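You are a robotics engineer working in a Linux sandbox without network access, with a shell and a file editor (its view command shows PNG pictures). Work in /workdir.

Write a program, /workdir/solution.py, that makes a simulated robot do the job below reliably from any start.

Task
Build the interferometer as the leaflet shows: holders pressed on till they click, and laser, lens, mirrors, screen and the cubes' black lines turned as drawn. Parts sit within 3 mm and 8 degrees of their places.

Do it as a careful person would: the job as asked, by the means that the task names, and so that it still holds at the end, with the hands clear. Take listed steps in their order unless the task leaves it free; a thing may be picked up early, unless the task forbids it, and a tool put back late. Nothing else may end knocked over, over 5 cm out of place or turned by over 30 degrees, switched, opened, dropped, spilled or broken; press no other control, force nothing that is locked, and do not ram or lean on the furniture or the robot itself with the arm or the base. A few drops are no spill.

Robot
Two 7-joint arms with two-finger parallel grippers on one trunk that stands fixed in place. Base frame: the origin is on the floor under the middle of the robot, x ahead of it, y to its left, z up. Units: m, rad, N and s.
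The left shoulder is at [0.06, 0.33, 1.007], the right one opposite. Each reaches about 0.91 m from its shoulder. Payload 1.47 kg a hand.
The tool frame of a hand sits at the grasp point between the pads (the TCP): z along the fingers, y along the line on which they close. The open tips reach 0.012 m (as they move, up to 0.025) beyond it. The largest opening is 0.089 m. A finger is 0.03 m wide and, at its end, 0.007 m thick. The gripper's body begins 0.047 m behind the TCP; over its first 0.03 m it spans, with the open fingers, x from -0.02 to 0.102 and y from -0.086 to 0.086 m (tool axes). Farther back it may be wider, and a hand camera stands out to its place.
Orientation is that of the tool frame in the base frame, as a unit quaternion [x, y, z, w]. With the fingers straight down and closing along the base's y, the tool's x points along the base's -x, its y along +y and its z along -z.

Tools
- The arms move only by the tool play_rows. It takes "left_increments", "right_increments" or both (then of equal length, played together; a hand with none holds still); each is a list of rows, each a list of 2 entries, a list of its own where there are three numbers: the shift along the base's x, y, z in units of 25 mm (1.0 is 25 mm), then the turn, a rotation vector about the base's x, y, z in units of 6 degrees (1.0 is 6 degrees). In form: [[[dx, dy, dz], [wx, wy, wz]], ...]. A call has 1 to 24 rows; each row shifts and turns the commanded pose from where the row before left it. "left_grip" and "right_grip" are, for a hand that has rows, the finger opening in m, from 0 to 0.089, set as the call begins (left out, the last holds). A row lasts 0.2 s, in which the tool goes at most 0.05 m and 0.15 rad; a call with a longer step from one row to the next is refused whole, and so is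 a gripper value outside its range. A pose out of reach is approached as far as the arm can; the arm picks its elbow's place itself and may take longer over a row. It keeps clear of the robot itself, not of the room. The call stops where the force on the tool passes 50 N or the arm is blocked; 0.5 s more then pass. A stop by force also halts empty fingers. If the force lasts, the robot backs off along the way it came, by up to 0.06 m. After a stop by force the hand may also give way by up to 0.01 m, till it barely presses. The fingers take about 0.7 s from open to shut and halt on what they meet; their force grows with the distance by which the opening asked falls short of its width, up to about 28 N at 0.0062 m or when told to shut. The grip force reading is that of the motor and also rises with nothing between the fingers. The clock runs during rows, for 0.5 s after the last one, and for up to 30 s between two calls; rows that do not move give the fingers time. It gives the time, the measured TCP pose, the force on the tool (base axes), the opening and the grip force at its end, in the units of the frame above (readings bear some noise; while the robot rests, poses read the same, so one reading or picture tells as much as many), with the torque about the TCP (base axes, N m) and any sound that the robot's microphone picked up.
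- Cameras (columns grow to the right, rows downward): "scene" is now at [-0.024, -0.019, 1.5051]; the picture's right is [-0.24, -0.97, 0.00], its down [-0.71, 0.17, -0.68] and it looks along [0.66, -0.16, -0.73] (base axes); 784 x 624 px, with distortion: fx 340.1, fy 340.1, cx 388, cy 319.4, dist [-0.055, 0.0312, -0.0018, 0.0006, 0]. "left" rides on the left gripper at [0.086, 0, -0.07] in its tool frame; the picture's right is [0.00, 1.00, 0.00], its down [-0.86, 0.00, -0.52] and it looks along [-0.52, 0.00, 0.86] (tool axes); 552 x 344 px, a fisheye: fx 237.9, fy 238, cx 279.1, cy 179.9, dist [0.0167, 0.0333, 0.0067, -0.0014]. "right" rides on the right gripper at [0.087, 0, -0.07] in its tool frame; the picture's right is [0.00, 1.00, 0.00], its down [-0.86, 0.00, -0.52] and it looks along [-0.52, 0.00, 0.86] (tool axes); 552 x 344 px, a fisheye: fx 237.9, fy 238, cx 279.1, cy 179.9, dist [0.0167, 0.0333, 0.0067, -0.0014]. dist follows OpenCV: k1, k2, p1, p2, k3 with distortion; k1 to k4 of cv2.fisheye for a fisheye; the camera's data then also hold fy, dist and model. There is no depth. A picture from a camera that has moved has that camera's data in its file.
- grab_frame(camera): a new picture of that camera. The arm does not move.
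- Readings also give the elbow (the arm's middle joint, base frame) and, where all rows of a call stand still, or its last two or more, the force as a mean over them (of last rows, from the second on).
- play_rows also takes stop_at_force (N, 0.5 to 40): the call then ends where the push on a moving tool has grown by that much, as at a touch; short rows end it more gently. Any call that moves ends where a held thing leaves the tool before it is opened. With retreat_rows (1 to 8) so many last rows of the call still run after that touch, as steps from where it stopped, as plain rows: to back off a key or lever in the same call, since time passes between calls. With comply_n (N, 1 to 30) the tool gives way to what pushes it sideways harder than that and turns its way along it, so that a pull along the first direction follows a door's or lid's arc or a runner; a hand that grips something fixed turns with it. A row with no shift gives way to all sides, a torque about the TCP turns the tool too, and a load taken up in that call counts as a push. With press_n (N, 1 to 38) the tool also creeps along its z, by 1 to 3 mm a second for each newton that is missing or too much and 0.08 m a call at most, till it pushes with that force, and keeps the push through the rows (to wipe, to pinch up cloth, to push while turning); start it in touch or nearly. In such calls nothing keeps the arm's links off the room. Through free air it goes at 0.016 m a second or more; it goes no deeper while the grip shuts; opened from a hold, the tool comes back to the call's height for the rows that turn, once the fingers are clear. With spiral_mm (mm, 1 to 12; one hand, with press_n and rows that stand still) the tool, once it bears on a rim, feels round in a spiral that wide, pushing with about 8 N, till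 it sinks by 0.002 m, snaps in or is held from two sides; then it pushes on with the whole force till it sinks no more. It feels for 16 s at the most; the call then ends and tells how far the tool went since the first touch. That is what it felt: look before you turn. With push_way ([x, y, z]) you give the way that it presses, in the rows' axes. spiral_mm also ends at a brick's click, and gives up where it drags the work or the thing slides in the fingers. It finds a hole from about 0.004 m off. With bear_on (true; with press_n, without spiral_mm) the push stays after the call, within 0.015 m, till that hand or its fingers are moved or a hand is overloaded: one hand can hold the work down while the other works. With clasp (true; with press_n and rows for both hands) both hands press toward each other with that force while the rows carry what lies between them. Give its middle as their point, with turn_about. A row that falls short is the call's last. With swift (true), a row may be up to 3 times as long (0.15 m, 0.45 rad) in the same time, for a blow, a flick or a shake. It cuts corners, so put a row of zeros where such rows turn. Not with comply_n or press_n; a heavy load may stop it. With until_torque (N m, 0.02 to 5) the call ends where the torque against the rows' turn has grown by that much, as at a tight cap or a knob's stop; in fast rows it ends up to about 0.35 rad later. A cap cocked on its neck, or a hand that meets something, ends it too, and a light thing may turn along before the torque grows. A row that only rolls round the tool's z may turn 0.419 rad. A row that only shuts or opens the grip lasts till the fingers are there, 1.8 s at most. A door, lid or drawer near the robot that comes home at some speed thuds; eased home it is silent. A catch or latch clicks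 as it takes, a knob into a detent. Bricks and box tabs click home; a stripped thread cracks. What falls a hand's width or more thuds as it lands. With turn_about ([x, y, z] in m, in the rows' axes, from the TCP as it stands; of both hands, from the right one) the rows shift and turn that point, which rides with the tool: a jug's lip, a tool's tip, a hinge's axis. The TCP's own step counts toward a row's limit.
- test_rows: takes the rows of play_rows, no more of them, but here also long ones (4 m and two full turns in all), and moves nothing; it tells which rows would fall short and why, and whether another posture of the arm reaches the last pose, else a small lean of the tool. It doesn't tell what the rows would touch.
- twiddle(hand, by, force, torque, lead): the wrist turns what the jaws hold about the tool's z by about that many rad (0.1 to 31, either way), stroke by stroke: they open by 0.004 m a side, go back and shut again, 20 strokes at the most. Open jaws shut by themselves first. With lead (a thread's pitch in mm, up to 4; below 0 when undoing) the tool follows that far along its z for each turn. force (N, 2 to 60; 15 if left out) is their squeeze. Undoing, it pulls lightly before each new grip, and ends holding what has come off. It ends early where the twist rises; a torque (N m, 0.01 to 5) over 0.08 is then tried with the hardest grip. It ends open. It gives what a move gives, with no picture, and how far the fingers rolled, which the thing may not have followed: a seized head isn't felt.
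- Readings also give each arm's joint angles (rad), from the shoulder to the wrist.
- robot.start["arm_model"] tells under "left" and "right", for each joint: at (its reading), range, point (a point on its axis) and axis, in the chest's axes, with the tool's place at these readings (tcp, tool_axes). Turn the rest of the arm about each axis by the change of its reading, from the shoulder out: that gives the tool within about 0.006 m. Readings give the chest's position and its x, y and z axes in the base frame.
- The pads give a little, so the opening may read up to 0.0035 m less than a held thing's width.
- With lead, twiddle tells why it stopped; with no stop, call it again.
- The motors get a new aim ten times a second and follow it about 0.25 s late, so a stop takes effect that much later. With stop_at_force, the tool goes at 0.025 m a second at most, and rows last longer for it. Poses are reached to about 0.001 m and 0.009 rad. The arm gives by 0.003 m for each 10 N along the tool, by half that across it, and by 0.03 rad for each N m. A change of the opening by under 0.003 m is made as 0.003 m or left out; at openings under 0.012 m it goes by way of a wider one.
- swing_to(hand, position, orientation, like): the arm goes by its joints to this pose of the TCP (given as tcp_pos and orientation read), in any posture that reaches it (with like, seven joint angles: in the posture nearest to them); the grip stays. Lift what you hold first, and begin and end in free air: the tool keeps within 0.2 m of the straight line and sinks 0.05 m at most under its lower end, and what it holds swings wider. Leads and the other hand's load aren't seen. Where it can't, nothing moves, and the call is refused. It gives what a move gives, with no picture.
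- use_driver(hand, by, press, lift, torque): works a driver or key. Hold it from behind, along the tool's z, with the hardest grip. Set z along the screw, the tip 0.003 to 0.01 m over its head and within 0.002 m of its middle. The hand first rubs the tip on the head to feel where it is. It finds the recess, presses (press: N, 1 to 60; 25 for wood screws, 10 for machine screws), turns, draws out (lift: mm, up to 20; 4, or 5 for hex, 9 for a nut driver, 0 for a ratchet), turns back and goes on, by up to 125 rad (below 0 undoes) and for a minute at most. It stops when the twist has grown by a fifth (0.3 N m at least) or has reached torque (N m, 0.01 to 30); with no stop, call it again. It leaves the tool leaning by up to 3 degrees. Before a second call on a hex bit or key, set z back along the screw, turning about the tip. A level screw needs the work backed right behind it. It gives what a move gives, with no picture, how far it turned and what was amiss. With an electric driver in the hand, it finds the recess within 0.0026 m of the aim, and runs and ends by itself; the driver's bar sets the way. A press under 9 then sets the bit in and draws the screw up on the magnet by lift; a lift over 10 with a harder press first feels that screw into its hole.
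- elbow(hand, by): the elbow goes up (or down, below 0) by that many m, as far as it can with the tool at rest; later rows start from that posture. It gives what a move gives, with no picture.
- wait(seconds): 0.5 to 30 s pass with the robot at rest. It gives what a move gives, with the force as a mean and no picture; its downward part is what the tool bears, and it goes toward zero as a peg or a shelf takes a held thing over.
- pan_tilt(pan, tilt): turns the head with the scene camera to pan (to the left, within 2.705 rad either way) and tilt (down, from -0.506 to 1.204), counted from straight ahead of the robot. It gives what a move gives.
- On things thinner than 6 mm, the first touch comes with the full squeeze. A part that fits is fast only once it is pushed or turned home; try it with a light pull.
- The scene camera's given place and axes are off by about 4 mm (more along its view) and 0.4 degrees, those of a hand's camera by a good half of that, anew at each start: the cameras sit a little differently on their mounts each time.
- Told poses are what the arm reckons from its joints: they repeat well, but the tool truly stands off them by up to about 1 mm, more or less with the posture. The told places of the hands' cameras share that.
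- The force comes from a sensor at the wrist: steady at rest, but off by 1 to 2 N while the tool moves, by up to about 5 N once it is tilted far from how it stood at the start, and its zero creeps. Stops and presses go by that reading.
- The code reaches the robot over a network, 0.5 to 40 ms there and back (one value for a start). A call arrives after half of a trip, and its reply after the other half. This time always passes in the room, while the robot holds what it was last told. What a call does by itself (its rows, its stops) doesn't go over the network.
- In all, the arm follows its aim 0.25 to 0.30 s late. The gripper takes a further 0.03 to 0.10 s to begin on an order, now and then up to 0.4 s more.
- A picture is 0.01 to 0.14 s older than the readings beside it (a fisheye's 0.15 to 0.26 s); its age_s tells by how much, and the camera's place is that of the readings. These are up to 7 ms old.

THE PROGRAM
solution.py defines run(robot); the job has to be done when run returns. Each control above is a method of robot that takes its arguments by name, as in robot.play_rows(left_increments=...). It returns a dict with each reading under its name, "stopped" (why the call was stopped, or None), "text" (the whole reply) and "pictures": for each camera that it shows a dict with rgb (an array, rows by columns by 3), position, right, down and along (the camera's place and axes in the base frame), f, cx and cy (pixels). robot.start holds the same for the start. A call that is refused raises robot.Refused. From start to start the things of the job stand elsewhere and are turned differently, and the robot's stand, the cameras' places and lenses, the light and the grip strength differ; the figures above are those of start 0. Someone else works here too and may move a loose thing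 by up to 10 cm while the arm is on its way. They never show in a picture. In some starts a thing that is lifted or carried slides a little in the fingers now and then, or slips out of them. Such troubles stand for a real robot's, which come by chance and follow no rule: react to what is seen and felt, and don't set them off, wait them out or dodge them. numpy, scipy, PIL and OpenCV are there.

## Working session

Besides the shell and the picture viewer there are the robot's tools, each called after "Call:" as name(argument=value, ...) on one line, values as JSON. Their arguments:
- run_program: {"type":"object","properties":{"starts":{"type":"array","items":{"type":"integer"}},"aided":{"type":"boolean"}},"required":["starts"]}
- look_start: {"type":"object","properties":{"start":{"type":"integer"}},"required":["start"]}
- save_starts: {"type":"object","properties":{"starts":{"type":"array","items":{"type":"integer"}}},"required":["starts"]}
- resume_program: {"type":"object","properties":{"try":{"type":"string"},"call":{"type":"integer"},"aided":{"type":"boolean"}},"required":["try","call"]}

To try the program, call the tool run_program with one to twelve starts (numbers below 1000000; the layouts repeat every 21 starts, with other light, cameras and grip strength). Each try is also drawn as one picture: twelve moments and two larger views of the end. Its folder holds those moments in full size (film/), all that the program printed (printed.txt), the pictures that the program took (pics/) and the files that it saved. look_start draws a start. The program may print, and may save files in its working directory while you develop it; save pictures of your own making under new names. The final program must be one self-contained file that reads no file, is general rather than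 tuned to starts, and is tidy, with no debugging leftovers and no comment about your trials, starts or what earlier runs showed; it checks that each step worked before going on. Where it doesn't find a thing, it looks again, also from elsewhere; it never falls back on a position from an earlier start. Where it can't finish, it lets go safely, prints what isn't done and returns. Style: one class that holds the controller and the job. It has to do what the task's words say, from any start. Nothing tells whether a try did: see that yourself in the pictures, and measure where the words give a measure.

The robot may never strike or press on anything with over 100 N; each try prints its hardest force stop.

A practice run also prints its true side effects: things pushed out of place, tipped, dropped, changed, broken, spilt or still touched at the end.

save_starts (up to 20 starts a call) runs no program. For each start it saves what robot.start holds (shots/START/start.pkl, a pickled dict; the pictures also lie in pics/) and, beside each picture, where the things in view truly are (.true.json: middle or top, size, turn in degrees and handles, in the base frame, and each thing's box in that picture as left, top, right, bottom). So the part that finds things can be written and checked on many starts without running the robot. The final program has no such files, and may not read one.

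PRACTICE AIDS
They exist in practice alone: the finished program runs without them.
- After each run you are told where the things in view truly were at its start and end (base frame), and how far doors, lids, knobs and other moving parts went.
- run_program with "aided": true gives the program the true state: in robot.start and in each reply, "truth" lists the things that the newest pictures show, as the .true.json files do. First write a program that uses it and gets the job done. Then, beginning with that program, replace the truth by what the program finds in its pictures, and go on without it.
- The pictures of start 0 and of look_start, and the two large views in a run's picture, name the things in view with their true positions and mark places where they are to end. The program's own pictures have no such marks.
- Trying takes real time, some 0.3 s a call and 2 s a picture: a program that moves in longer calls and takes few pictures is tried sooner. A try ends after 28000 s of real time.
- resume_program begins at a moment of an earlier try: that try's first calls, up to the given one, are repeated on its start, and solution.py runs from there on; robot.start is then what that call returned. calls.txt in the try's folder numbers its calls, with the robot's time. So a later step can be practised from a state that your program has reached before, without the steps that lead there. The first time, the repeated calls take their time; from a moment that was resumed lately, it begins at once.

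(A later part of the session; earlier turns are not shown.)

```bash
cd /workdir && cat dev/p2b.py dev/tail.py
```

```text
# ---------------------------------------------------------------- the arm

UPPER_ARM, FOREARM, FOREARM_SLANT = 0.2977, 0.3512, 12.75 * DEG
WRIST_BACK, WRIST_ASIDE = 0.2468, 0.076


def posture(shoulder, hand):
    """With the elbow up: the wrist's distance from the shoulder, its bend and its roll."""
    fingers = hand[:3, 2]
    flange = hand[:3, 3] - WRIST_BACK * fingers - shoulder
    forearm = unit(flange * [1, 1, 0])
    for _ in range(4):
        aside = unit(forearm - (forearm @ fingers) * fingers)
        wrist = flange - WRIST_ASIDE * aside
        stretch, line = norm(wrist), unit(wrist)
        dip = FOREARM_SLANT + np.arccos(min(
            (stretch ** 2 + FOREARM ** 2 - UPPER_ARM ** 2) / (2 * stretch * FOREARM), 1))
        forearm = np.cos(dip) * line + np.sin(dip) * unit(line[2] * line - Z)
    bend = np.arccos(forearm @ fingers) * np.sign(aside[:2] @ flange[:2])
    return stretch, bend, np.arctan2(aside @ hand[:3, 1], aside @ hand[:3, 0])


def strain(shoulder, hand):
    """How awkward a pose is for the arm: 0 is easy, infinite is out of the question."""
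    stretch, bend, roll = posture(shoulder, hand)
    if stretch > 0.640 or bend < 10 * DEG or abs(roll) > 160 * DEG:
        return np.inf
    return (max(0, stretch - 0.620) / 0.01 + max(0, 28 - bend / DEG) / 6
            + (abs(roll) / np.pi) ** 2)


def clearance(hand, opening, points):
    """The least gap between the hand and some points, as it comes straight down to a pose."""
    points = points[(norm(points - hand[:3, 3]) < 0.3) & (points[:, 2] > hand[2, 3] - 0.045)]
    boxes = hand_boxes(opening)
    local = put(inverse(hand), np.vstack([points - drop * Z for drop in (0, 0.012, 0.03, 0.055)]))
    local = local[(np.abs(local - [0.03, 0, -0.14]) < [0.09, 0.11, 0.18]).all(1)]
    beyond = np.abs(local[:, None] - boxes.mean(1)) - (boxes[:, 1] - boxes[:, 0]) / 2
    return norm(np.maximum(beyond, 0)).min(initial=1.0)


def grasp(model, heading, width, lean):
    """The hand's pose in a part's frame, with the pads on its contact point."""
    hand = hand_pose(model.contact, heading, lean)
    past = (model.contact[2] - model.tips - 15 * MM * abs(np.sin(lean))) / np.cos(lean)
    return hand @ pose_of((past - tip_length(width)) * Z)


def pinch(model, hand, width, rests):
    """Shifts a hand at a part's handle so that the pads cover that well, and nothing wider.

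    rests tells for each pose of the part how far below the handle the fingers may reach.
    Gives the hand's pose in the part's frame, and how far within the pads the handle then is.
    """
    spots = lattice(np.arange(-14, 15) * MM, np.arange(1, 17) * MM)[:, :2]
    margins = np.minimum(15 * MM - np.abs(spots[:, 0]), spots[:, 1]) - 0.01 * np.abs(spots[:, 0])
    for pose, depth in rests:
        aside, across, along = -(pose @ hand)[2, :3]
        reach = spots @ [aside, along] + 15 * MM * abs(aside) + (width / 2 + 7 * MM) * abs(across)
        margins[reach > depth] = 0
    points = put(inverse(hand), model.edges[::2, :3])
    wider = points[np.abs(points[:, 1]) > width / 2 + MM, :, None]
    margins[((np.abs(wider[:, 0] - spots[:, 0]) < 17.5 * MM)
             & (wider[:, 2] < spots[:, 1] + 2.5 * MM)).any(0)] = 0
    x, past = spots[margins.argmax()]
    return hand @ pose_of((x, 0, past - tip_length(width))), margins.max()


def rows_between(start, goal, stride, straight_ahead):
    """Rows from one pose to another, turning about z the way that the wrist allows."""
    spin = wrap(heading_of(goal) - straight_ahead) - wrap(heading_of(start) - straight_ahead)
    first, last = (Rotation.from_matrix(pose[:3, :3]) for pose in (start, goal))
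    tilt = (Rotation.from_rotvec(-spin * Z) * last * first.inv()).as_rotvec()
    shift = goal[:3, 3] - start[:3, 3]
    count = int(np.ceil(max(norm(shift) / stride, np.hypot(spin, norm(tilt)) / 0.13, 1e-6)))
    shares = np.linspace(0, 1, count + 1)[:, None]
    path = Rotation.from_rotvec(shares * spin * Z) * Rotation.from_rotvec(shares * tilt)
    turns = (path[1:] * path[:-1].inv()).as_rotvec() / (6 * DEG)
    return [[(shift / count / 0.025).tolist(), turn.tolist()] for turn in turns]


# ---- development tail
import pickle, time, os, traceback, copy
LOG = open('log.txt', 'w')
LOOKS = []
def log(*a):
    LOG.write(' '.join(str(x) for x in a) + '\n'); LOG.flush()
def fmt(p): return '(%.1f %.1f %.1f | %.1f %.1f %.1f)' % (*p[:3, 3] / MM, *turn_of(p) / DEG)
def fl(v, n=1): return '[' + ' '.join('%.*f' % (n, x) for x in v) + ']'
def snapshot(b):
    d = {k: copy.deepcopy(v) for k, v in vars(b).items() if k not in ('robot', 'reading', 'parts', 'held', 'leaflet', 'sockets')}
    d['parts'] = [dict(vars(p), kind=p.kind.name, held=p is b.held, step=None if p.step is None else STEPS.index(p.step)) for p in b.parts]
    d['sockets'] = [(s.kind.name, s.pose) for s in b.sockets]
    return d
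class Spy:
    def __init__(s, robot): s.r = robot; s.start = robot.start; s.Refused = robot.Refused; s.n = 0; s.truth = None
    def __getattr__(s, name):
        def call(**kw):
            r = getattr(s.r, name)(**kw); s.n += 1; b = s.b
            if name == 'grab_frame':
                LOOKS.append(dict(snapshot(b), call=s.n, hand=b.hand(), opening=b.reading['right_width'], truth=r.get('truth'), step=STEP[0], phase=STEP[1]))
                s.truth = r.get('truth')
                log('  #%d look %d' % (s.n, len(LOOKS) - 1))
            elif 'right_tcp_pos' in r:
                extra = [l for l in r['text'].split('\n') if not l.startswith(('left', 'right', 'chest', 'head', 'time', 'truth', 'stops so'))]
                e = np.array(r['right_tcp_pos']) - b.aim[:3, 3]
                log('  #%d t%.0f' % (s.n, r['time_s']), len(kw.get('right_increments', [])), fl(np.array(r['right_tcp_pos']) / MM), 'e', fl(e / MM), 'F', fl(r['right_force']), 'M', fl(r['right_torque'], 2), 'w%.1f' % (r['right_width'] / MM), 'T' if 'stop_at_force' in kw else '', ' '.join(extra).replace('(right hand): the force on the tool changed by as much as was asked', 'TOUCH').split('; the commanded')[0][:200], 'SNAP' if 'snap' in r['text'] else '', 'THUD' if 'thud' in r['text'] else '')
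            return r
        return call
STEP = ['', '']
_likeness = likeness
def likeness(model, pose, views, shifts=None):
    if shifts is not None: return _likeness(model, pose, views, shifts)
    r = _likeness(model, pose, views)
    if GRIP: log('    like', '%.2f' % r[0])
    return r
GRIP = []
_locate = locate
def locate(model, pose, views, *a, **k):
    s, p = _locate(model, pose, views, *a, **k)
    if STEP[1] not in ('survey', 'find'): log('    locate', model.name, '%.2f' % s, fmt(inverse(pose) @ p))
    return s, p
def traced(name):
    f = getattr(Builder, name)
    def g(self, *a, **k):
        if name == 'build': STEP[0] = a[0].kind.name + '@' + a[0].stud; log('==', STEP[0])
        elif name == 'inspect': STEP[0] = 'inspect'; log('== inspect')
        elif name not in ('measure_grip', 'set_board', 'match_anyhow'): log('-', name); STEP[1] = name
        grip, board = self.grip, self.board
        if name == 'measure_grip': GRIP.append(1)
        try: r = f(self, *a, **k)
        except RuntimeError as e:
            if name in ('build', 'calibrate', 'inspect', 'put_away'): log('!!', STEP, e)
            raise
        GRIP.clear()
        if name == 'measure_grip': log('    grip change', fl(turn_of(self.grip @ inverse(grip)) / DEG), 'contact', fl((put(self.grip, self.held.kind.contact) - put(grip, self.held.kind.contact)) / MM))
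        if name == 'set_board' and board is not None: log('    board', fmt(inverse(board) @ self.board))
        if name == 'approach': log('    plan lean %.0f width %.1f cost %.1f' % (np.degrees(np.arccos(-(settled(r[0]) @ r[1].hand)[2, 2])), self.width / MM, r[1].cost), '' if r[1].stopover is None else 'STOPOVER %s up %s' % (fl(r[1].stopover[:3, 3] / MM, 0), fl(r[1].stopover[2, :3], 2)))
        if name == 'calibrate': log('    mount', fmt(self.mount_error), 'board', fmt(self.board))
        if name == 'survey': log('    parts', *['%s:%.2f' % (p.kind.name[:7], p.score) for p in self.parts])
        if name == 'match_anyhow': log('    anyhow %.2f' % r[0], '' if r[1] is None else 'at %s up %s' % (fl(put(r[1], a[0].kind.middle) / MM, 0), fl(r[1][2, :3], 2)))
        if name == 'find':
            STEP[1] = 'approach'; p = self.parts[-1]
            log('    found', 'NOTHING' if self.missing(a[0].kind) else '%.2f at %s up %s' % (p.score, fl(put(p.pose, p.kind.middle) / MM, 0), fl(p.pose[2, :3], 2)))
        return r
    setattr(Builder, name, g)
for _n in 'build approach take carry lower press release check measure_grip set_board calibrate survey recover find match_anyhow set_down put_away inspect'.split():
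    traced(_n)
def run(robot):
    spy = Spy(robot); b = spy.b = Builder(spy); t = time.time()
    try: harness(b) if 'harness' in globals() else b.run()
    except Exception: log(traceback.format_exc()); print(traceback.format_exc()[-200:])
    pickle.dump(dict(looks=LOOKS, leaflet=b.leaflet), open('looks.pkl', 'wb'))
    print('real %.0f s, cpu %.0f s, calls %d' % (time.time() - t, time.process_time(), spy.n))
```

```bash
cd /workdir && sed -n 1,370p dev/p3.py
```

```text
# ---------------------------------------------------------------- the job

REST = [[0.0, 0.0, 0.0], [0.0, 0.0, 0.0]]
PLAY = 14 * MM  # how much wider than a part the fingers open
TRIES = 12
OVERVIEW = [(-0.25, 0.02), (-0.03, -0.15), (0.28, -0.08), (0.24, 0.1)]  # in the board's frame


class Builder:
    """Drives the robot and builds the interferometer. A step that fails raises RuntimeError."""

    def __init__(self, robot):
        self.robot = robot
        self.reading = robot.start
        self.shoulder = np.add(robot.start['arm_model']['right']['point'][1],
                               robot.start['chest position'])
        self.aim = self.hand()
        self.tare = np.zeros(3)
        self.mount_error = np.eye(4)
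        self.level = BENCH_HEIGHT
        self.board = self.bench = self.leaflet = None
        self.parts, self.sockets, self.last_seen = [], [], []
        self.held = self.grip = self.width = None
        self.misses = 0

    # ------------------------------------------------------------ moving

    def hand(self, side='right'):
        turn = Rotation.from_quat(self.reading[side + '_orientation']).as_rotvec()
        return pose_of(self.reading[side + '_tcp_pos'], turn)

    def force(self):
        return np.array(self.reading['right_force']) - self.tare

    def bearing(self, place):
        return np.arctan2(*(place - self.shoulder)[1::-1])

    def move(self, *goals, stride=0.04, opening=None, touch=None, rests=1):
        """Takes the hand through some poses. Tells whether it got there without a stop."""
        rows = []
        for goal in goals:
            ahead = self.bearing((self.aim[:3, 3] + goal[:3, 3]) / 2)
            rows += rows_between(self.aim, goal, stride, ahead) + [REST]
            self.aim = goal
        rows = rows[:-1] + [REST] * rests
        options = {'right_grip': float(min(opening, 0.089))} if opening and not self.held else {}
        if touch:
            options['stop_at_force'] = touch
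        for first in range(0, len(rows), 24):
            self.reading = self.robot.play_rows(right_increments=rows[first:first + 24], **options)
            if self.reading['stopped']:
                self.aim = self.hand()
                return False
        return True

    def go(self, *goals, **how):
        """A move through free air, which has to arrive."""
        if not self.move(*goals, **how):
            raise RuntimeError(self.reading['stopped'])
        error = inverse(self.aim) @ self.hand()
        share = 0.5 if norm(error[:3, 3]) < 2.5 * MM else 0.9
        self.aim = self.aim @ pose_of(share * error[:3, 3], share * turn_of(error))

    def go_exactly(self, goal, tolerance=0.8 * MM, **how):
        for _ in range(3):
            error = inverse(goal) @ self.hand()
            if norm(error[:3, 3]) > tolerance or norm(turn_of(error)) > tolerance / 0.1:
                self.go(goal, **how)

    def set_fingers(self, opening):
        self.reading = self.robot.play_rows(
            right_increments=[REST] * 3, right_grip=float(min(opening, 0.089)))

    def others(self, part=None):
        return [other for other in self.parts if other is not part and other is not self.held]

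    def raised(self, hand, lowest):
        """A pose over the hand's at which something, now at the height `lowest`, clears all."""
        tops = [part.pose[2, 3] + part.kind.height * part.pose[2, 2] for part in self.others()]
        return shifted(hand, max(0, max(tops + [self.level + 0.085]) + 0.015 - lowest) * Z)

    def clear(self, hand):
        """A pose over the hand's at which the hand and what it holds are above all things."""
        points = put(hand, corners_of(hand_boxes(0.03)))
        if self.held:
            points = np.vstack([points, put(hand @ self.grip, self.held.kind.edges[:, :3])])
        return self.raised(hand, points[:, 2].min())

    def travel(self, goal, **how):
        """Up, across and down to a pose. A hand that leans far straightens up for the way."""
        ends = [self.aim, goal]
        way = [self.clear(end) for end in ends]
        if max(end[2, 2] for end in ends) > -np.cos(47 * DEG):
            way[1:1] = [self.clear(hand_pose(end[:3, 3], heading_of(end))) for end in way]
        way = [pose for pose in way if not any(np.allclose(pose, end, atol=MM) for end in ends)]
        self.go(*way, goal, rests=3, **how)
        self.tare = np.array(self.reading['right_force'])

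    def ease(self):
        """Takes the push off the hand, which stays where it is."""
        for _ in range(3):
            if norm(self.force()) > 3:
                self.move(self.hand(), stride=0.006)

    # ------------------------------------------------------------ looking

    def look(self):
        """A view from where the hand is. It also follows the board, where that shows."""
        picture = self.robot.grab_frame(camera='right')['pictures']['right']
        view = make_view(picture, self.hand(), self.reading['right_width'], self.mount_error)
        top, view.board, yaws = self.level + BOARD_THICKNESS, None, np.arange(-180, 180, 2.5) * DEG
        if self.board is not None:
            view.board = fit_board(view, upright((*self.board[:2, 3], top), yaw_of(self.board)))
            yaws = yaws[np.abs(wrap(yaws - yaw_of(self.board))) < 45 * DEG]
        if view.board is None:
            view.board = fit_board(view, search_board(view, top, yaws), (9 * MM, 7 * MM, 5 * MM))
        if view.board is not None:
            self.set_board(view.board)
        return view

    def set_board(self, board):
        for part in self.parts:
            if part.step:
                part.pose = board @ inverse(self.board) @ part.pose
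        self.board = board

    def look_at(self, place, distance=0.27, swing=0.0, slant=False):
        """A view of a place from above or aslant, with the hand turned by `swing` from ahead."""
        hands, sight = [], unit(np.array([-0.6, 0, 0.8] if slant else [-0.3, 0, 0.95]))
        for lean in np.arange(0 if slant else 10, 46, 5) * DEG:
            hand = hand_pose(place, self.bearing(place) + swing, lean)
            hands.append(hand @ pose_of(-CAMERA - distance * sight))
        costs = [min(strain(self.shoulder, hand), 99) + 0.05 * i for i, hand in enumerate(hands)]
        self.travel(self.clear(hands[np.argmin(costs)]), opening=0.089)
        return self.look()

    def look_around(self, place, distance, slant=False):
        """Views of a place from three sides, beginning with the one that the hand is nearest to."""
        side = np.sign(wrap(heading_of(self.aim) - self.bearing(place))) or 1
        return [self.look_at(place, distance, side * swing * DEG, slant) for swing in (115, 0, -115)]

    def on_board(self, x, y, z=0.0):
        return put(self.board, np.array([x, y, z]))

    def find_board(self):
        """Finds the board from high above. Gives the view that shows it."""
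        for y in (-0.27, -0.1, -0.42):
            self.travel(self.clear(hand_pose((0.66, y, 1.05), 0, 20 * DEG)), opening=0.089)
            view = self.look()
            if view.board is not None:
                return view
        raise RuntimeError('the board was not found')

    def calibrate(self):
        """Measures how the camera sits on the hand, by the board's dots and a touch of its top."""
        views = [self.find_board()]
        board = upright(self.board[:3, 3], yaw_of(self.board))
        for swing in (-100, 100, 0):
            hand = hand_pose(put(board, np.array([0, -0.05, 0.16])),
                             yaw_of(board) + (90 + swing) * DEG)
            self.go(hand, rests=3)
            views.append(self.look())
        if any(view.board is None or norm((view.board - board)[:3, 3]) > 0.015 for view in views):
            raise RuntimeError('the views of the board disagree')
        seen = fit_mount(views, board)[1][2, 3]
        top = shifted(hand, (seen + tip_length(0.02) - hand[2, 3]) * Z)
        self.go(shifted(top, 0.012 * Z), opening=0.02)
        missed = self.move(shifted(top, -0.012 * Z), stride=0.004, touch=3)
        felt = self.hand()[2, 3] - tip_length(0.02)
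        self.go(shifted(hand, -0.04 * Z), opening=0.089, rests=3)
        if missed or self.look().board is None or norm((self.board - board)[:3, 3]) > 0.015:
            raise RuntimeError('its top was not felt where it was seen')
        self.mount_error, self.board = fit_mount(views, board, felt)
        self.level = self.board[2, 3] - BOARD_THICKNESS
        for view in views:
            view.pose = view.told @ self.mount_error
        return views

    def is_on_board(self, points, margin=0.0):
        return (np.abs(put(inverse(self.board), points)[..., :2]) < BOARD_SIZE / 2 + margin).all(-1)

    def is_on_bench(self, place, margin=0.008):
        return cv2.pointPolygonTest(self.bench, tuple(map(float, place[:2])), True) > margin

    def floor_under(self, points):
        return self.level + BOARD_THICKNESS * self.is_on_board(points)

    def loose(self, model):
        return [part for part in self.parts if part.kind is model and not part.step]

    def missing(self, model):
        return (sum(step.kind is model for step in STEPS)
                - sum(part.kind is model for part in self.parts))

    def search(self, model, views):
        """Adds what the views show of a kind's missing parts, standing beside the board."""
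        mirrors = np.array([part.pose[:2, 3] for part in self.loose(MIRROR)])

        def allowed(place):
            if model is SCREEN and len(mirrors) and norm(mirrors - place[:2]).min() > 0.13:
                return False
            return self.is_on_bench(place) and not self.is_on_board(place)

        floor = self.level + (RACK_FLOOR if model in RACKED else 0)
        self.parts += search_parts(model, views, floor, self.parts, allowed)[:self.missing(model)]

    def survey(self, views):
        """Looks over the table around the board, from more than one side while parts are missing."""
        for swing in (0, 70 * DEG, -70 * DEG):
            views = views + [self.look_at(self.on_board(*spot), swing=swing) for spot in OVERVIEW]
            if self.bench is None:
                self.bench = bench_outline(views, self.level)
                self.leaflet = leaflet_points(views, self.board, self.level)
            for model in KINDS:
                if self.missing(model):
                    self.search(model, views)
            if not any(self.missing(model) for model in KINDS):
                break
        self.sockets = [Record(kind=p.kind, pose=settled(p)) for p in self.parts if p.kind in RACKED]

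    def lose(self, part):
        self.parts = [other for other in self.parts if other is not part]
        self.last_seen.insert(0, np.array([*middle_of(part)[:2], self.level]))

    def free_sockets(self, model):
        """The poses in the racks that would take a kind of part and are empty."""
        return [socket.pose for socket in self.sockets
                if (socket.kind is model or (socket.kind in POSTS and model in POSTS))
                and not any(norm((p.pose - socket.pose)[:3, 3]) < 0.01 for p in self.others())]

    def match_anyhow(self, step, views, place, radius):
        """The score and pose of the best match for a step's part, resting anyhow near a place."""
        model, uncovered = step.kind, [without(view, self.parts) for view in views]
        guesses = [self.drawn(step)] + self.free_sockets(model)
        for level in (self.level, self.level + BOARD_THICKNESS):
            peaks = [peak for peak in colour_peaks(uncovered, model.colour, level + 0.01)
                     if norm((peak - place)[:2]) < radius and self.is_on_bench(peak, 0)
                     and self.floor_under(peak) == level]
            guesses += [shifted(rest, np.array([*(peak - put(rest, model.middle))[:2], level]))
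                        for peak in peaks[:20] for rest in model.rests[model in POSTS:]]
        return max([locate(model, guess, views, self.parts, 0.012, 180) for guess in guesses
                    if norm((put(guess, model.middle) - place)[:2]) < radius] + [(0, None)],
                   key=lambda match: match[0])

    def find(self, step):
        """Looks for a part that has gone: around where it was last seen, then everywhere."""
        best = Record(kind=step.kind, score=LIKE, pose=None, step=None)
        for place in self.last_seen[:1] + [self.on_board(*s) for s in [(0, 0)] + OVERVIEW]:
            score, pose = self.match_anyhow(step, self.look_around(place, 0.27), place, 0.17)
            if score > 0.6 * LIKE:
                place = put(pose, step.kind.middle)
                views = self.look_around(place, 0.18)
                score, pose = self.match_anyhow(step, views, place, 0.03)
            if score > 0.6 * LIKE:
                leaning = locate_leaning(step.kind, pose, views, self.parts)
                score, pose = leaning if leaning[0] > score + 0.07 else (score, pose)
            if score > best.score:
                best.score, best.pose = score, pose
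            if best.score > 1.5 * LIKE:
                break
        if best.pose is not None:
            self.parts.append(best)

    # ------------------------------------------------------------ planning

    def stack(self, stud):
        """What has been built on a stud, from the holder up."""
        return sorted((part for part in self.parts if part.step and part.step.stud == stud),
                      key=lambda part: part.pose[2, 3])

    def undone(self):
        return [step for step in STEPS if not any(part.step is step for part in self.parts)]

    def drawn(self, step, spin=0.0):
        """The pose that the leaflet gives to a step's part, turned on by `spin`."""
        height = sum(below.kind.seat for below in STEPS[:STEPS.index(step)]
                     if below.stud == step.stud)
        place = self.on_board(*np.multiply(STUDS[step.stud], MM)) + height * Z
        return upright(place, yaw_of(self.board) + step.turn + spin)

    def obstacles(self, part):
        """Points on all that the hand must keep clear of while it handles a part."""
        rim = np.linspace(-1, 1, 61)[:, None, None] * np.array([X, X, Y, Y]) + [Y, -Y, X, -X]
        edge = put(self.board, rim.reshape(-1, 3) * [*BOARD_SIZE / 2, 0]) - 4 * MM * Z
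        racks = [put(socket.pose, lattice((-0.01, 0, 0.01)) + 0.7 * socket.kind.sink * Z)
                 for socket in self.sockets]
        return np.vstack([self.leaflet, edge, *racks, points_of(self.others(part))])

    def effort(self, pose, hand, width, points):
        """How hard it is to hold a part at a pose, with the hand as given in the part's frame."""
        hand = pose @ hand
        effort = max(strain(self.shoulder, h) for h in (hand, self.raised(hand, pose[2, 3])))
        if effort == np.inf:
            return effort
        corners = corners_of(hand_boxes(width + PLAY))
        heights = put(hand, corners)[:, 2] - self.floor_under(put(hand, corners))
        if (heights < np.where(corners[:, 2] < -0.03, 5 * MM, -MM)).any():
            return np.inf
        own = norm((points - pose[:3, 3])[:, :2]) < 0.033
        own &= (points[:, 2] < pose[2, 3] + 0.026) & is_standing(pose)
        if clearance(hand, width, points[own]) < 0.8 * MM:
            return np.inf
        gap = clearance(hand, width + PLAY, points[~own])
        return np.inf if gap < 2 * MM else effort + (max(0, 12 * MM - gap) / (4 * MM)) ** 2

    def best_spin(self, step, hand, width, points):
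        """Of the turns that look as drawn, the one that is easiest to reach, after its effort."""
        return min((self.effort(self.drawn(step, spin), hand, width, points), spin)
                   for spin in np.linspace(0, 2 * np.pi, step.kind.ways or 12, endpoint=False))

    def plan_fit(self, step, start, points):
        """The best way to take a standing part so that it can be put in its place, or None."""
        best = Record(cost=np.inf)
        for lean in np.arange(0, 46, 2.5) * DEG:
            for heading, width in step.kind.grips:
                hand, cost = grasp(step.kind, heading, width, lean), lean / (8 * DEG)
                if cost < best.cost:
                    cost += self.effort(start, hand, width, points)
                if cost < best.cost:
                    cost += self.best_spin(step, hand, width, points)[0]
                if cost < best.cost:
                    best = Record(cost=cost, hand=hand, width=width, stopover=None)
        return best if best.cost < np.inf else None

    def resting_places(self, step, points):
        """For each way that a step's part can rest, the poses in which it may be set down."""
        spots = lattice(np.arange(0.45, 0.9, 0.02), np.arange(-0.8, 0.2, 0.02)) + self.level * Z
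        spots = spots[[self.is_on_bench(spot, 0.06) for spot in spots]]
        spots = spots[~self.is_on_board(spots, 0.04)]
        room = KDTree(points[:, :2]).query(spots[:, :2])[0]
        merit = np.minimum(room, 0.1) - 0.15 * np.abs(norm((spots - self.shoulder)[:, :2]) - 0.58)
        spots = spread_out(spots[np.argsort(-merit)][np.sort(-merit) < -0.025], 0.06)[:6]
        for rest in step.kind.rests:
            places = [shifted(rest, spot) for spot in spots]
            if step.kind in POSTS and is_standing(rest):
                places = [self.drawn(step)] + self.free_sockets(step.kind)[:3]
            yield [pose for place in places for pose in spun(step.kind, place, range(0, 360, 30))]

    def holds(self, model, start, goal, points):
        """Ways to take a part so that it can also rest as at a goal, the easiest first."""
        rests, holds = [], []
        for pose in (start, goal):
            middle = put(pose, model.middle)
            rests.append((pose, min(17 * MM, middle[2] - self.floor_under(middle) - 0.3 * MM)))
        for heading, width in model.grips:
            for lean in np.arange(-180, 180, 5) * DEG:
                rises = np.array([pose[2] @ hand_pose(Z, heading, lean) for pose in (start, goal)])
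                if rises[:, 2].max() < -0.3 and np.abs(rises[:, 1]).max() < 0.45:
                    hand, margin = pinch(model, heading, width, lean, rests)
                    if margin > 0:
                        cost = 4 * MM / margin + 6 * ((1 + rises[:, 2]) + np.abs(rises[:, 1])).sum()
                        cost += self.effort(start, hand, width, points)
                        holds.append(Record(cost=cost, hand=hand, width=width))
        return sorted((hold for hold in holds if hold.cost < np.inf), key=lambda hold: hold.cost)

    def stopovers(self, holds, goals, points):
        """Poses to set a part down in, each with its best hold, the easiest first."""
        plans = []
        for goal in goals:
            plans.append(Record(cost=np.inf))
            for hold in holds:
                if hold.cost < plans[-1].cost:
                    cost = hold.cost + self.effort(goal, hold.hand, hold.width, points)
                    if cost < plans[-1].cost:
                        plans[-1] = Record(cost=cost, hand=hold.hand, width=hold.width, stopover=goal)
        return sorted((plan for plan in plans if plan.cost < np.inf), key=lambda plan: plan.cost)

    def plan_from(self, step, start, points, stops):
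```

```bash
cd /workdir && sed -n 370,700p dev/p3.py
```

```text
    def plan_from(self, step, start, points, stops):
        """The first move of a way to get a part to its place with so many stopovers, or None."""
        if not stops:
            return self.plan_fit(step, start, points) if is_standing(start) else None
        for goals in list(self.resting_places(step, points))[:1 if stops == 1 else None]:
            holds = self.holds(step.kind, start, goals[0], points)[:8] if goals else []
            for plan in self.stopovers(holds, goals, points)[:8]:
                if self.plan_from(step, plan.stopover, points, stops - 1):
                    return plan
        return None

    def plan(self, part, step):
        """How to take a part: straight to its place, or first to where it can be taken better."""
        points = self.obstacles(part)
        plans = (self.plan_from(step, settled(part), points, stops) for stops in range(4))
        return next(filter(None, plans), None)

    def choose(self, step):
        """The part for a step and its plan: one on the board, else the farthest that goes straight."""
        def rank(choice):
            place, plan = middle_of(choice[0]), choice[1]
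            return (not self.is_on_board(place), plan.stopover is not None,
                    -norm((place - self.shoulder)[:2]))

        if self.missing(step.kind):
            self.find(step)
        choices = [(part, self.plan(part, step)) for part in self.loose(step.kind)]
        choices = [(part, plan) for part, plan in choices if plan]
        if not choices:
            raise RuntimeError('none was found that can be taken')
        return min(choices, key=rank)

    # ------------------------------------------------------------ handling

    def above(self, part, hand):
        """The pose over a grasp in which the fingers just clear the part."""
        tips = put(hand, corners_of(finger_boxes(self.width)))[:, 2].min()
        return shifted(hand, (points_of([part])[:, 2].max() + 0.018 - tips) * Z)

    def approach(self, step):
        """Brings the open hand over a part for a step and measures it. Gives it and its plan."""
        for _ in range(4):
            part, plan = self.choose(step)
            model, start, board, self.width = step.kind, settled(part), self.board, plan.width
            self.travel(self.above(part, start @ plan.hand), opening=self.width + PLAY)
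            view, guesses, spread = self.look(), [start], RESTING
            if model is MIRROR and is_standing(start):
                guesses = spun(model, start, (0, 180))
            if model is MOUNT and is_standing(start):
                spread = (6, 6, 0.5, 2, 0.5, 8)
            score, pose = max((locate(model, guess, [view], self.others(part), 0.008, 10, spread)
                               for guess in guesses), key=lambda match: match[0])
            if score < LIKE:
                self.lose(part)
                raise RuntimeError('it is not where it was')
            part.pose = pose
            if model is HOLDER and is_standing(start):
                part.pose = upright(pose[:3, 3], yaw_of(start))
            if is_near(start, settled(part)) and is_near(board, self.board):
                return part, plan
        raise RuntimeError('it keeps moving')

    def is_gripping(self):
        return abs(self.reading['right_width'] - self.width) < 2.5 * MM

    def take(self, part, hand):
        """Grips a part that lies under the open hand."""
        hand = settled(part) @ hand
        if not self.move(self.above(part, hand), hand, stride=0.005, touch=6):
            raise RuntimeError('the fingers met something')
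        self.go_exactly(hand, 1.2 * MM)
        grip = inverse(self.hand()) @ part.pose
        self.set_fingers(self.width - 0.01)
        if not self.is_gripping():
            self.set_fingers(self.width + PLAY)
            raise RuntimeError('the grip is not as wide as the part')
        self.held, self.misses = part, 0
        self.grip = shifted(grip, -put(grip, part.kind.middle)[1] * Y)

    def measure_grip(self, view, doubt=0.1):
        """Measures how the held part sits between the fingers, where it may have slid down."""
        model, expected, across = self.held.kind, view.hand @ self.grip, view.hand[:3, 1]
        ahead = unit(np.cross(across, Z))
        axes, pivot = np.c_[ahead, across, np.cross(ahead, across)], put(expected, model.contact)
        views = [aimed(view, [], pivot)]
        poses = [shifted(turned(expected, pivot, angle * DEG * across), -5 * MM * Z)
                 for angle in range(-9, 10, 3)]
        slid = best_match(model, poses, views, 0.011, axes.T[2:])[1]
        slid = fit_part(model, slid, views, (1, 0.3, 2, 0.3, 2, 1), axes)
        kept = fit_part(model, expected, views, (0.7, 0.3, 0.7, 0.3, 0.7, 1), axes)
        kept_score, slid_score = (likeness(model, pose, views)[0] for pose in (kept, slid))
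        if max(kept_score, slid_score) > LIKE:
            self.grip = inverse(view.hand) @ (slid if slid_score > kept_score + doubt else kept)

    def hand_for(self, pose, height=0.0):
        """The hand's pose that has the held part at some height over a pose."""
        return shifted(pose, height * Z) @ inverse(self.grip)

    def hover(self, pose):
        """Brings the held part over a pose and measures it there. Gives the view."""
        self.travel(self.hand_for(pose, self.held.kind.sink + 0.022), stride=0.03)
        if not self.is_gripping():
            raise RuntimeError('it has slipped out')
        view = self.look()
        self.measure_grip(view)
        self.held.pose = view.hand @ self.grip
        return view

    def seat(self, step, spin):
        """The pose in which a step's part goes onto what stands on its stud."""
        goal, below = self.drawn(step, spin), self.stack(step.stud)
        if len(below) < 2:
            return goal
        post = below[-1]
        place = put(post.pose, post.kind.seat * Z)
        return upright((*place[:2], goal[2, 3]), yaw_of(goal) + self.askew(post))

    def askew(self, part):
        """How far a part is turned from the way that its step has it."""
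        return wrap(yaw_of(part.pose) - yaw_of(self.drawn(part.step)), 2 * np.pi / part.kind.ways)

    def sees_seat(self, step, view):
        """Whether a view shows what is to bear the held part. It notes a post that has turned."""
        below = self.stack(step.stud)
        if not below:
            return view.board is not None
        base = below[-1]
        things = self.others(base) + [self.held]
        score, pose = locate(base.kind, base.pose, [view], things, 0.002, 30, SEATED)
        if score > 1.5 * LIKE and base.kind.ways and not is_near(base.pose, pose, 3 * DEG):
            base.pose = pose
        return view.board is not None or score > 1.5 * LIKE

    def carry(self, step):
        """Brings the held part over its place and measures both. Gives the turn to put it in with."""
        for attempt in range(4):
            effort, spin = self.best_spin(step, inverse(self.grip), self.width,
                                          self.obstacles(self.held))
            if effort == np.inf:
                raise RuntimeError('it cannot be put in as it is held')
            seat = self.seat(step, spin)
            if not self.sees_seat(step, self.hover(seat)) and not attempt:
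                self.find_board()
            elif is_near(seat, self.seat(step, spin)):
                return spin
        raise RuntimeError('it keeps moving')

    def lower(self, pose):
        """Lowers the held part till it rests at a pose."""
        def short():
            return self.hand()[2, 3] - self.hand_for(pose)[2, 3]

        slack = max(0.6 * self.held.kind.sink, 3 * MM)
        self.go_exactly(self.hand_for(pose, self.held.kind.sink + 0.004), stride=0.01)
        for touch in (6, 9, 12):
            before = short()
            self.move(self.hand_for(pose, -4 * MM), stride=0.005, touch=touch)
            if not self.is_gripping():
                raise RuntimeError('it has slipped out')
            if short() < 2 * MM or short() > before - MM:
                break
        if short() > slack:
            self.measure_grip(self.look(), doubt=0)
        if not -3 * MM < short() < slack and not (self.reading['stopped'] and short() < 0):
            raise RuntimeError('it does not go home')

    def press(self, pose):
        """Presses the held holder onto the stud at a pose, till it clicks.

        The arm gives under load and would push outward, so each step leans toward the shoulder
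        and follows the sideways force.
        """
        self.go_exactly(self.hand_for(pose, HOLDER.sink + 0.004), stride=0.01)
        home = self.hand_for(pose)
        down = -Z - 0.3 * unit((home[:3, 3] - self.shoulder) * [1, 1, 0])
        self.move(shifted(home, -2 * MM * Z), stride=0.005, touch=4)
        arrived = True
        while 'snap' not in self.reading['text']:
            force, short = self.force(), self.hand()[2, 3] - home[2, 3]
            if not arrived or force[2] > 43 or short < -0.018 or not self.is_gripping():
                raise RuntimeError('it does not click')
            push = (7 * MM if force[2] < 25 else 4 * MM) * down + 0.15 * MM * force * [1, 1, 0]
            arrived = self.move(shifted(self.aim, push), stride=0.004)

    def release(self, pose):
        """Moves the resting part to the middle and turn of a pose, lets go of it and draws back."""
        part, hand = self.held, self.hand_for(pose)
        if part.kind is HOLDER:
            self.ease()
        else:
            self.move(shifted(hand, (self.hand() - hand)[2, 3] * Z), stride=0.006)
        self.set_fingers(self.width + PLAY)
        self.held, part.pose = None, pose
        self.go(self.above(part, self.aim), stride=0.012, rests=3)

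    def set_down(self, pose):
        """Sets the held part down, to take it anew."""
        board = self.board
        self.hover(pose)
        if not is_near(board, self.board):
            raise RuntimeError('the board has moved')
        self.lower(pose)
        self.release(pose)

    def put_away(self, step):
        """Sets the held part down wherever that is easiest, standing if it can be."""
        points = self.obstacles(self.held)
        hold = Record(cost=0, hand=inverse(self.grip), width=self.width)
        for goals in self.resting_places(step, points):
            plans = self.stopovers([hold], goals, points)
            if plans:
                return self.set_down(plans[self.misses % 3 * len(plans) // 6].stopover)
        raise RuntimeError('there is no place to set it down')

    def sits_as_drawn(self, part, step, views):
        """Measures a part that should be in its place."""
        spin = wrap(yaw_of(part.pose) - yaw_of(self.drawn(step)))
        period = 2 * np.pi / step.kind.ways
        goal = self.drawn(step, spin - wrap(spin, period))
        score, pose = locate(step.kind, goal, views, self.others(part), 0.004, 20, SEATED)
        if score > LIKE:
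            part.pose = pose
        return score > LIKE and is_near(goal, pose, 4.5 * DEG)

    def check(self, part, step, views):
        """Books a part if it sits as drawn, by the views or else by a closer look from all sides."""
        good = (self.sits_as_drawn(part, step, views) or self.sits_as_drawn(
            part, step, self.look_around(put(part.pose, part.kind.middle), 0.17)))
        part.step = step if good else None
        return good

    def build(self, step):
        """Does an entry of the leaflet, or moves its part on toward that."""
        if not self.held:
            part, plan = self.approach(step)
            self.take(part, plan.hand)
            if plan.stopover is not None:
                return self.set_down(plan.stopover)
        elif self.misses > 1:
            return self.put_away(step)
        part, spin = self.held, self.carry(step)
        (self.press if step.kind is HOLDER else self.lower)(self.seat(step, spin))
        self.release(self.drawn(step, spin))
        if step.kind is HOLDER:
            part.step = step
        elif not self.check(part, step, [self.look()]):
            raise RuntimeError('it does not sit as drawn')

    def inspect(self):
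        """Looks at the top part on each stud. Those that don't sit as drawn are to be done again."""
        views = [self.look_at(self.on_board(x, y, 0.06), 0.19)
                 for x, y in ((-0.07, -0.075), (0.075, -0.06), (0.1, 0.04))]
        for stud in STUDS:
            part = self.stack(stud)[-1]
            nearest = sorted(views, key=lambda view: norm((view.pose - part.pose)[:3, 3]))
            self.check(part, part.step, nearest[:2])

    def recover(self):
        """Gets the hand clear after a mishap."""
        self.ease()
        self.misses += 1
        if self.held and not self.is_gripping():
            self.held.pose = self.hand() @ self.grip
            self.lose(self.held)
            self.held = None
        self.move(self.clear(self.aim), stride=0.012)

    def attempt(self, what, action, *arguments):
        """Does something. Where that goes wrong, it says so, recovers and gives None."""
        try:
            return action(*arguments)
        except (RuntimeError, self.robot.Refused) as trouble:
            print(f'{what}: {trouble}')
            self.recover()
            return None

    def get_ready(self):
        """Parks the left hand, and brings the right one over the table with its elbow up."""
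        parked = hand_pose((0.36, 0.42, 1.1), np.pi)
        self.robot.play_rows(left_increments=rows_between(self.hand('left'), parked, 0.04, np.pi))
        hand = hand_pose((0.66, -0.27, 1.05), 0, 20 * DEG)
        self.reading = self.robot.swing_to(
            hand='right', position=hand[:3, 3].tolist(), like=[0, 0, 0, 1.6, 0, 1.3, 0],
            orientation=Rotation.from_matrix(hand[:3, :3]).as_quat().tolist())
        self.aim = self.hand()

    def assemble(self):
        """Works through the leaflet in its order, till all is done or one entry keeps failing."""
        tries = [0] * len(STEPS)
        while self.undone():
            step = self.undone()[0]
            tries[STEPS.index(step)] += 1
            if max(tries) > TRIES:
                break
            self.attempt(name_of(step), self.build, step)
            if not self.undone():
                self.attempt('the last look', self.inspect)
        for _ in range(3):
            if self.held:
                self.attempt('letting go', self.put_away, step)

    def run(self):
        self.get_ready()
        views = next(filter(None, (self.attempt('the board', self.calibrate)
                                   for _ in range(TRIES))), None)
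        if views:
            self.survey(views)
            self.assemble()
        self.move(shifted(self.clear(self.aim), 0.05 * Z))
        for step in self.undone():
            print('not done:', name_of(step))


def name_of(step):
    return f'the {step.kind.name} for the {step.stud}'


def run(robot):
    Builder(robot).run()
```

```bash
cd /workdir && cat dev/h_drop.py dev/ds.py dev/t33.py dev/t8.py dev/brief.py dev/rp.py
```

```text
NAMES={'laser module':LASER,'beam splitter cube':CUBE,'mirror slide':MIRROR,'viewing screen':SCREEN,'screen clip':CLIP,'cube table':STAGE,'laser cradle':CRADLE,'lens post':LENS,'kinematic mount':MOUNT,'click-on post holder':HOLDER}
def drop(b, rng):
    part = b.held
    a, c = rng.uniform(0, 2 * np.pi, 2)
    up = shifted(b.aim, 0.06 * Z)
    end = shifted(up, rng.uniform(0.01, 0.04) * Z + rng.uniform(0, 0.02) * np.array([np.cos(c), np.sin(c), 0]))
    end = turned(end, end[:3, 3], rng.uniform(5, 25) * DEG * np.array([np.cos(a), np.sin(a), 0]))
    b.go(up, end, stride=0.03)
    b.set_fingers(b.width + 0.02)
    part.pose = b.hand() @ b.grip; b.held = None; b.lose(part)
    log('DROP', fl(b.last_seen[0] / MM, 0))
def harness(b):
    rng = np.random.default_rng(int(b.robot.start['pictures']['right']['f'] * 1e4))
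    b.get_ready()
    views = next(filter(None, (b.attempt('the board', b.calibrate) for _ in range(4))), None)
    b.survey(views)
    fallen = []
    for step in STEPS[7:]:
        log('==', step.kind.name + '@' + step.stud); STEP[0] = step.kind.name + '@' + step.stud
        try:
            b.missing = lambda model: 0
            part, plan = b.approach(step); b.take(part, plan.hand); drop(b, rng)
            STEP[1] = 'wide'; place = b.last_seen[0]
            b.look_around(place, 0.27)
            known = [middle_of(p) for p in b.parts if p.kind is step.kind] + [c for k, c in fallen if k is step.kind]
            T = [t for t in b.robot.truth if NAMES.get(t['name']) is step.kind and all(norm(t['centre'] - c) > 0.015 for c in known)]
            if not T or T[0]['centre'][2] < 0.7: log('DROP gone'); continue
            t = T[0]; c = np.array(t['centre']); log('DROP true', t['centre'], t['yaw'], t['tilt']); fallen.append((step.kind, c))
            c = c + rng.normal(0, 0.005, 3)
            STEP[1] = 'close'; b.look_around(c, 0.2, True)
            STEP[1] = 'top'; b.look_at(c, 0.18)
        except RuntimeError as e:
            log('!!', STEP, e); b.recover()
            if b.held: b.set_fingers(0.08); b.lose(b.held); b.held = None
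# rebuilds the drop data set from logs and pictures
from rp import *
import re
def build(run):
    d=f'/workdir/data/{run}'; files=sorted(glob.glob(d+'/pics/*right.png'),key=lambda f:int(f.split('/')[-1].split('_')[0]))[1:]
    s=int(run.split('start')[1]); st=pickle.load(open(f'/workdir/shots/{s}/start.pkl','rb'))
    b=Builder(Record(start=st)); p=st['pictures']['right']
    def cam(p):
        T=pose_of(p['position']); T[:3,:3]=Rotation.from_matrix(np.c_[p['right'],p['down'],p['along']]).as_matrix(); return T
    M=inverse(b.hand())@cam(p); views=[]; drops=[]; cur=None; survey=[]
    for l in open(d+'/log.txt'):
        nums=lambda s:[float(x) for x in re.findall(r'-?\d+\.?\d*',s)]
        if m:=re.search(r' w(\d+\.\d)',l): w=float(m[1])*MM
        if m:=re.search(r'look (\d+)',l):
            f=files[int(m[1])]; v=(f,cam(loadpic(f))@inverse(M),w); views.append(v)
            if cur is not None: cur.append(v)
        if l.startswith('    mount'):
            n=np.array(nums(l)); err=pose_of(n[:3]*MM,n[3:6]*DEG); board=pose_of(n[6:9]*MM,n[9:12]*DEG); survey=views[-5:-1]; cur=survey
        if l.startswith('=='): kindname=l[3:].split('@')[0]; cur=None
        if l.startswith('DROP ['): cur=[]; drops.append(dict(kind=kindname,place=np.array(nums(l))*MM,views=cur,true=None))
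        if l.startswith('DROP true'): drops[-1]['true']=nums(l)
    b.mount_error=err; b.board=board; b.level=board[2,3]-BOARD_THICKNESS
    V=[mk(v,err) for v in survey]
    for v in V[-1:]:
        top=board[2,3]; B=fit_board(v,board)
        if B is None: B=fit_board(v,search_board(v,top,np.arange(-130,-50,2.5)*DEG),(9*MM,7*MM,5*MM))
        if B is not None: b.board=B
    b.bench=bench_outline(V,b.level); b.leaflet=leaflet_points(V,b.board,b.level)
    for model in KINDS: b.search(model,V)
    return dict(run=run,start=s,err=err,board=b.board,level=b.level,bench=b.bench,leaflet=b.leaflet,parts=[(p.kind.name,p.pose) for p in b.parts],drops=drops,survey=survey)
def mk(v,err):
    pic=loadpic(v[0]); r=make_view(pic,v[1],v[2],err); r.rgb=pic['rgb']; return r
def dataset(s): return pickle.load(open(f'/workdir/data/ds{s}.pkl','rb'))
STARTS=[1,2,3,4,6,7,8,10]
if __name__=='__main__':
    for s in sys.argv[1:]:
        D=build(f'013_start{s}'); pickle.dump(D,open(f'/workdir/data/ds{s}.pkl','wb')); print(s,len(D['parts']),[(d['kind'][:5],d['true'] and int(d['true'][4])) for d in D['drops']])
from ds import *
import core
def centre(m,P): return put(P,np.array({MOUNT.name:(0,.0085,0),LASER.name:(.005,0,0)}.get(m.name,(0,0,0)))+m.height/2*Z)
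def sockets(D):
    y=yaw_of(D['board'])
    return [Record(kind={'screen':SCREEN_SOCKET,'mirror slide':SLIDE_SOCKET}.get(n,POST_SOCKET),pose=upright(p[:3,3],y+wrap(yaw_of(p)-y,np.pi/2))) for n,p in D['parts'] if K[n] in RACKED]
if __name__=='__main__':
  out={}; wide=sys.argv[1]=='w'
  for s in map(int,sys.argv[2:]):
    D=dataset(s); parts=[Record(kind=K[n],pose=p) for n,p in D['parts']]; line=[]; S=sockets(D); t=time.time()
    if wide: fits=pickle.load(open(f'/workdir/data/fit{s}.pkl','rb'))
    for i,d in enumerate(D['drops']):
        m=K[d['kind']]; own=min([p for p in parts if p.kind is m and not hasattr(p,'fell')],key=lambda p:norm((p.pose[:3,3]-d['place'])[:2])); parts=[p for p in parts if p is not own]
        if not d['true']: continue
        V=[mk(v,D['err']) for v in d['views'][3:]]; c=np.array(d['true'][:3])
        pk=colour_clouds([without(v,parts) for v in V],m.colour,D['level']); pk=pk[norm((pk-c)[:,:2])<(.17 if wide else .045)]
        pk=pk[[cv2.pointPolygonTest(D['bench'],tuple(map(float,p[:2])),True)>0 for p in pk]]
        R=[locate_anyhow(m,pk[norm(pk-p)<.04],D['level'],V,parts+S,np.random.default_rng(0)) for p in spread_out(pk,.04)[:6]]
        if wide:
            line.append('%d%s n%d '%(i,m.name[:2]+m.name[-2:],len(spread_out(pk,.04)))+' '.join(('%.2f'%sc)[1:]+('*' if norm(centre(m,P)-c)<.012 else '') for sc,P in R))
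            if i in fits: parts.append(Record(kind=m,pose=fits[i][1],fell=1))
            continue
        sc,P=best_of(R)
        if P is None: line.append('%d NONE'%i); continue
        parts.append(Record(kind=m,pose=P,fell=1))
        e=norm(centre(m,P)-c)/MM; tilt=np.degrees(np.arccos(np.clip(P[2,2],-1,1)))
        line.append('%d%s %s'%(i,m.name[:2]+m.name[-2:],('%.2f'%sc)[1:])+(' e%.0f t%.0f/%.0f'%(e,tilt,d['true'][4]) if e>2.5 or abs(tilt-d['true'][4])>3 else '')); out[i]=(sc,P)
    print(s,'%.0fs'%(time.time()-t),'|'.join(line),flush=True)
    if not wide: pickle.dump(out,open(f'/workdir/data/fit{s}.pkl','wb')); out={}
import sys,time,pickle; sys.path[:0]=['/workdir','/workdir/dev']
from core import *
K={k.name:k for k in KINDS}
def builder(s):
    d=pickle.load(open(f'/workdir/v/lay{s}.pkl','rb'))
    b=Builder(Record(start=pickle.load(open(f'/workdir/shots/{s-21}/start.pkl','rb'))))
    b.board,b.level,b.bench,b.leaflet=d['board'],d['level'],d['bench'],d['leaflet']
    b.parts=[Record(kind=K[n],pose=p,score=1,step=None) for n,p in d['parts']]
    for p in b.parts:
        if p.kind is MIRROR and p.pose[0,1]<0: p.pose=p.pose@upright((0,0,0),np.pi)
    b.sockets = [Record(kind=p.kind, pose=settled(p)) for p in b.parts if p.kind in RACKED]
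    return b
if __name__=='__main__':
  for s in map(int,sys.argv[1:]):
    b=builder(s); t0=time.time(); out=[]
    for step in STEPS:
        p,pl=b.choose(step)
        out.append('%s%s:%.0f/%.1f%s'%(step.kind.name[:2],round(pl.width*1e3) if step.kind is LASER else '',np.degrees(np.arccos(-pl.hand[2,2])),pl.cost,'' if pl.stopover is None else 'STOP'))
        p.pose=b.drawn(step); p.step=step
    print(s,b.board[:2,3].round(2),'%.0fs'%(time.time()-t0),*out[5:],flush=True)
import sys,re
def brief(run,only=False):
    L=open(f'/workdir/runs/{run}/log.txt').read().split('\n'); out=[]; ph=''; cur=''; fz=[]
    def flush():
        nonlocal cur,fz
        if fz: cur+=' P[%s]'%' '.join(fz); fz=[]
    for l in L:
        if l.startswith('=='): flush(); out.append(cur); a=l[3:].replace(' ','').split('@'); cur=a[0][:7]+'@'+a[-1][:6]
        elif l.startswith('- '): flush(); ph=l[2:]; cur+=' '+ph.upper() if ph in('survey','put_away','set_down') else ''
        elif l.startswith('!!'): flush(); cur+=' !!'+l.split(']')[-1][:60]
        elif l.startswith('DROP'): cur+=' '+l
        elif 'locate' in l:
            m=re.search(r'(\d\.\d\d) \((\S+) (\S+) (\S+) \| (\S+) (\S+) (\S+)\)',l); v=[float(x) for x in m.groups()[1:]]
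            big=max(map(abs,v[:3]))>1.5 or (abs(v[5])>2.5 and 'holder' not in l)
            cur+=' %s%s'%({'approach':'A','check':'C','carry':'S'}.get(ph,ph[:2]),m[1][1:])+('(%s,%s,%s|%s)'%(m[2],m[3],m[4],m[7]) if big else '')
        elif 'plan lean' in l: cur+=' L%s'%l.split()[2]+(' '+l[l.index('STOP'):] if 'STOP' in l else '')
        elif ' anyhow ' in l: cur+=' any'+l.split()[1][1:]
        elif ' found ' in l: cur+=' '+l.strip()
        elif ' like ' in l: cur+=' '+l.split()[1][1:]
        elif 'grip change' in l:
            a=re.findall(r'\[(.*?)\]',l); c=a[1].split(); r=a[0].split()[1]
            if max(abs(float(x)) for x in c+[r])>1.4: cur+=' G(%s,%s|%s)'%(c[0],c[2],r)
        elif 'board (' in l and 'mount' not in l:
            v=[float(x) for x in re.findall(r'-?\d+\.\d',l)]
            if max(map(abs,v[:2]))>4.5: cur+=' BOARD(%.0f,%.0f,%.0f)'%(v[0],v[1],v[5])
        elif ph in('press','lower') and ' F [' in l:
            z=re.search(r'\[\S+ \S+ (\S+)\] e',l)[1]; f=re.search(r'F \[\S+ \S+ (\S+)\]',l)[1]
            if len(fz)==0: z0=float(z); fz.append('')
            else: fz.append('%.1f:%.0f%s'%(z0-float(z),float(f),'S' if 'SNAP' in l else 'B' if 'blocked' in l else 'T' if 'TOUCH' in l else ''))
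            if fz[0]=='' and len(fz)>1: fz.pop(0)
        elif 'Error' in l: cur+=' '+l
    flush(); out.append(cur)
    t=[l for l in L if re.match(r'  #\d+ t',l)][-1].split()[:2]
    if only: out=[o for o in out if re.search(r'!!|BOARD|G\(|STOP|found|DROP|inspect|Error',o)]
    return out+[' '.join(t)]
if __name__=='__main__':
    for r in sys.argv[1:]:
        if r!='-s': print('####',r); print('\n'.join(brief(r,'-s' in sys.argv)))
import sys,glob,json,time,pickle; sys.path[:0]=['/workdir','/workdir/dev']
from core import *
from base import loadpic
K={k.name:k for k in KINDS}
_c={}
def looks(run):
    if run not in _c: _c[run]=pickle.load(open(f'/workdir/runs/{run}/looks.pkl','rb'))
    return _c[run]['looks']
def load(run,n):
    L=looks(run)[n]; f=sorted(glob.glob(f'/workdir/runs/{run}/pics/*right.png'),key=lambda f:int(f.split('/')[-1].split('_')[0]))[1:][n]
    b=Builder.__new__(Builder); b.__dict__.update({k:v for k,v in L.items() if k not in('hand','parts')}); b.leaflet=_c[run]['leaflet']
    b.sockets=[Record(kind=K[k],pose=p) for k,p in L.get('sockets',[])]; b.parts=[Record(**dict(p,kind=K[p['kind']],step=None if p.get('step') is None else STEPS[p['step']])) for p in L['parts']]; b.held=next((p for p in b.parts if p.held),None)
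    pic=loadpic(f); v=make_view(pic,L['hand'],L['opening'],L['mount_error']); v.rgb=pic['rgb']; v.file=f
    return b,v,L
def crop(v,centre,half=.04,n=400,draw=(),gamma=.6):
    a=centre-v.pose[:3,3]; a=unit(a); r=unit(v.pose[:3,0]-a*(a@v.pose[:3,0])); d=np.cross(a,r)
    g=np.linspace(-half,half,n); P=centre+g[None,:,None]*r+g[:,None,None]*d
    uv=project(v,P).astype(np.float32); im=cv2.remap(v.rgb,uv,None,cv2.INTER_CUBIC); im=(255*(im/255.)**gamma).astype(np.uint8)[:,:,::-1].copy()
    for (model,pose,col) in draw:
        e=showing(model,pose,aimed(v,[],centre))[0]; Q=put(pose,e[:,:3])-v.pose[:3,3]; Q=Q*(norm(centre-v.pose[:3,3])/(Q@a))[:,None]
        for x,y in zip(Q@r,Q@d): cv2.circle(im,(int((x+half)/(2*half)*(n-1)*8),int((y+half)/(2*half)*(n-1)*8)),8,col,-1,cv2.LINE_AA,3)
    return im
def grid(ims,cols,out='/workdir/v/a.png'):
    ims=list(ims)
    while len(ims)%cols: ims.append(ims[0]*0)
    cv2.imwrite(out,np.vstack([np.hstack(ims[i:i+cols]) for i in range(0,len(ims),cols)]))
def label(im,t): cv2.putText(im,t,(4,14),0,.45,(0,255,255),1); return im
def fmt(p): return '(%.1f %.1f %.1f | %.1f %.1f %.1f)' % (*p[:3, 3] / MM, *turn_of(p) / DEG)
```

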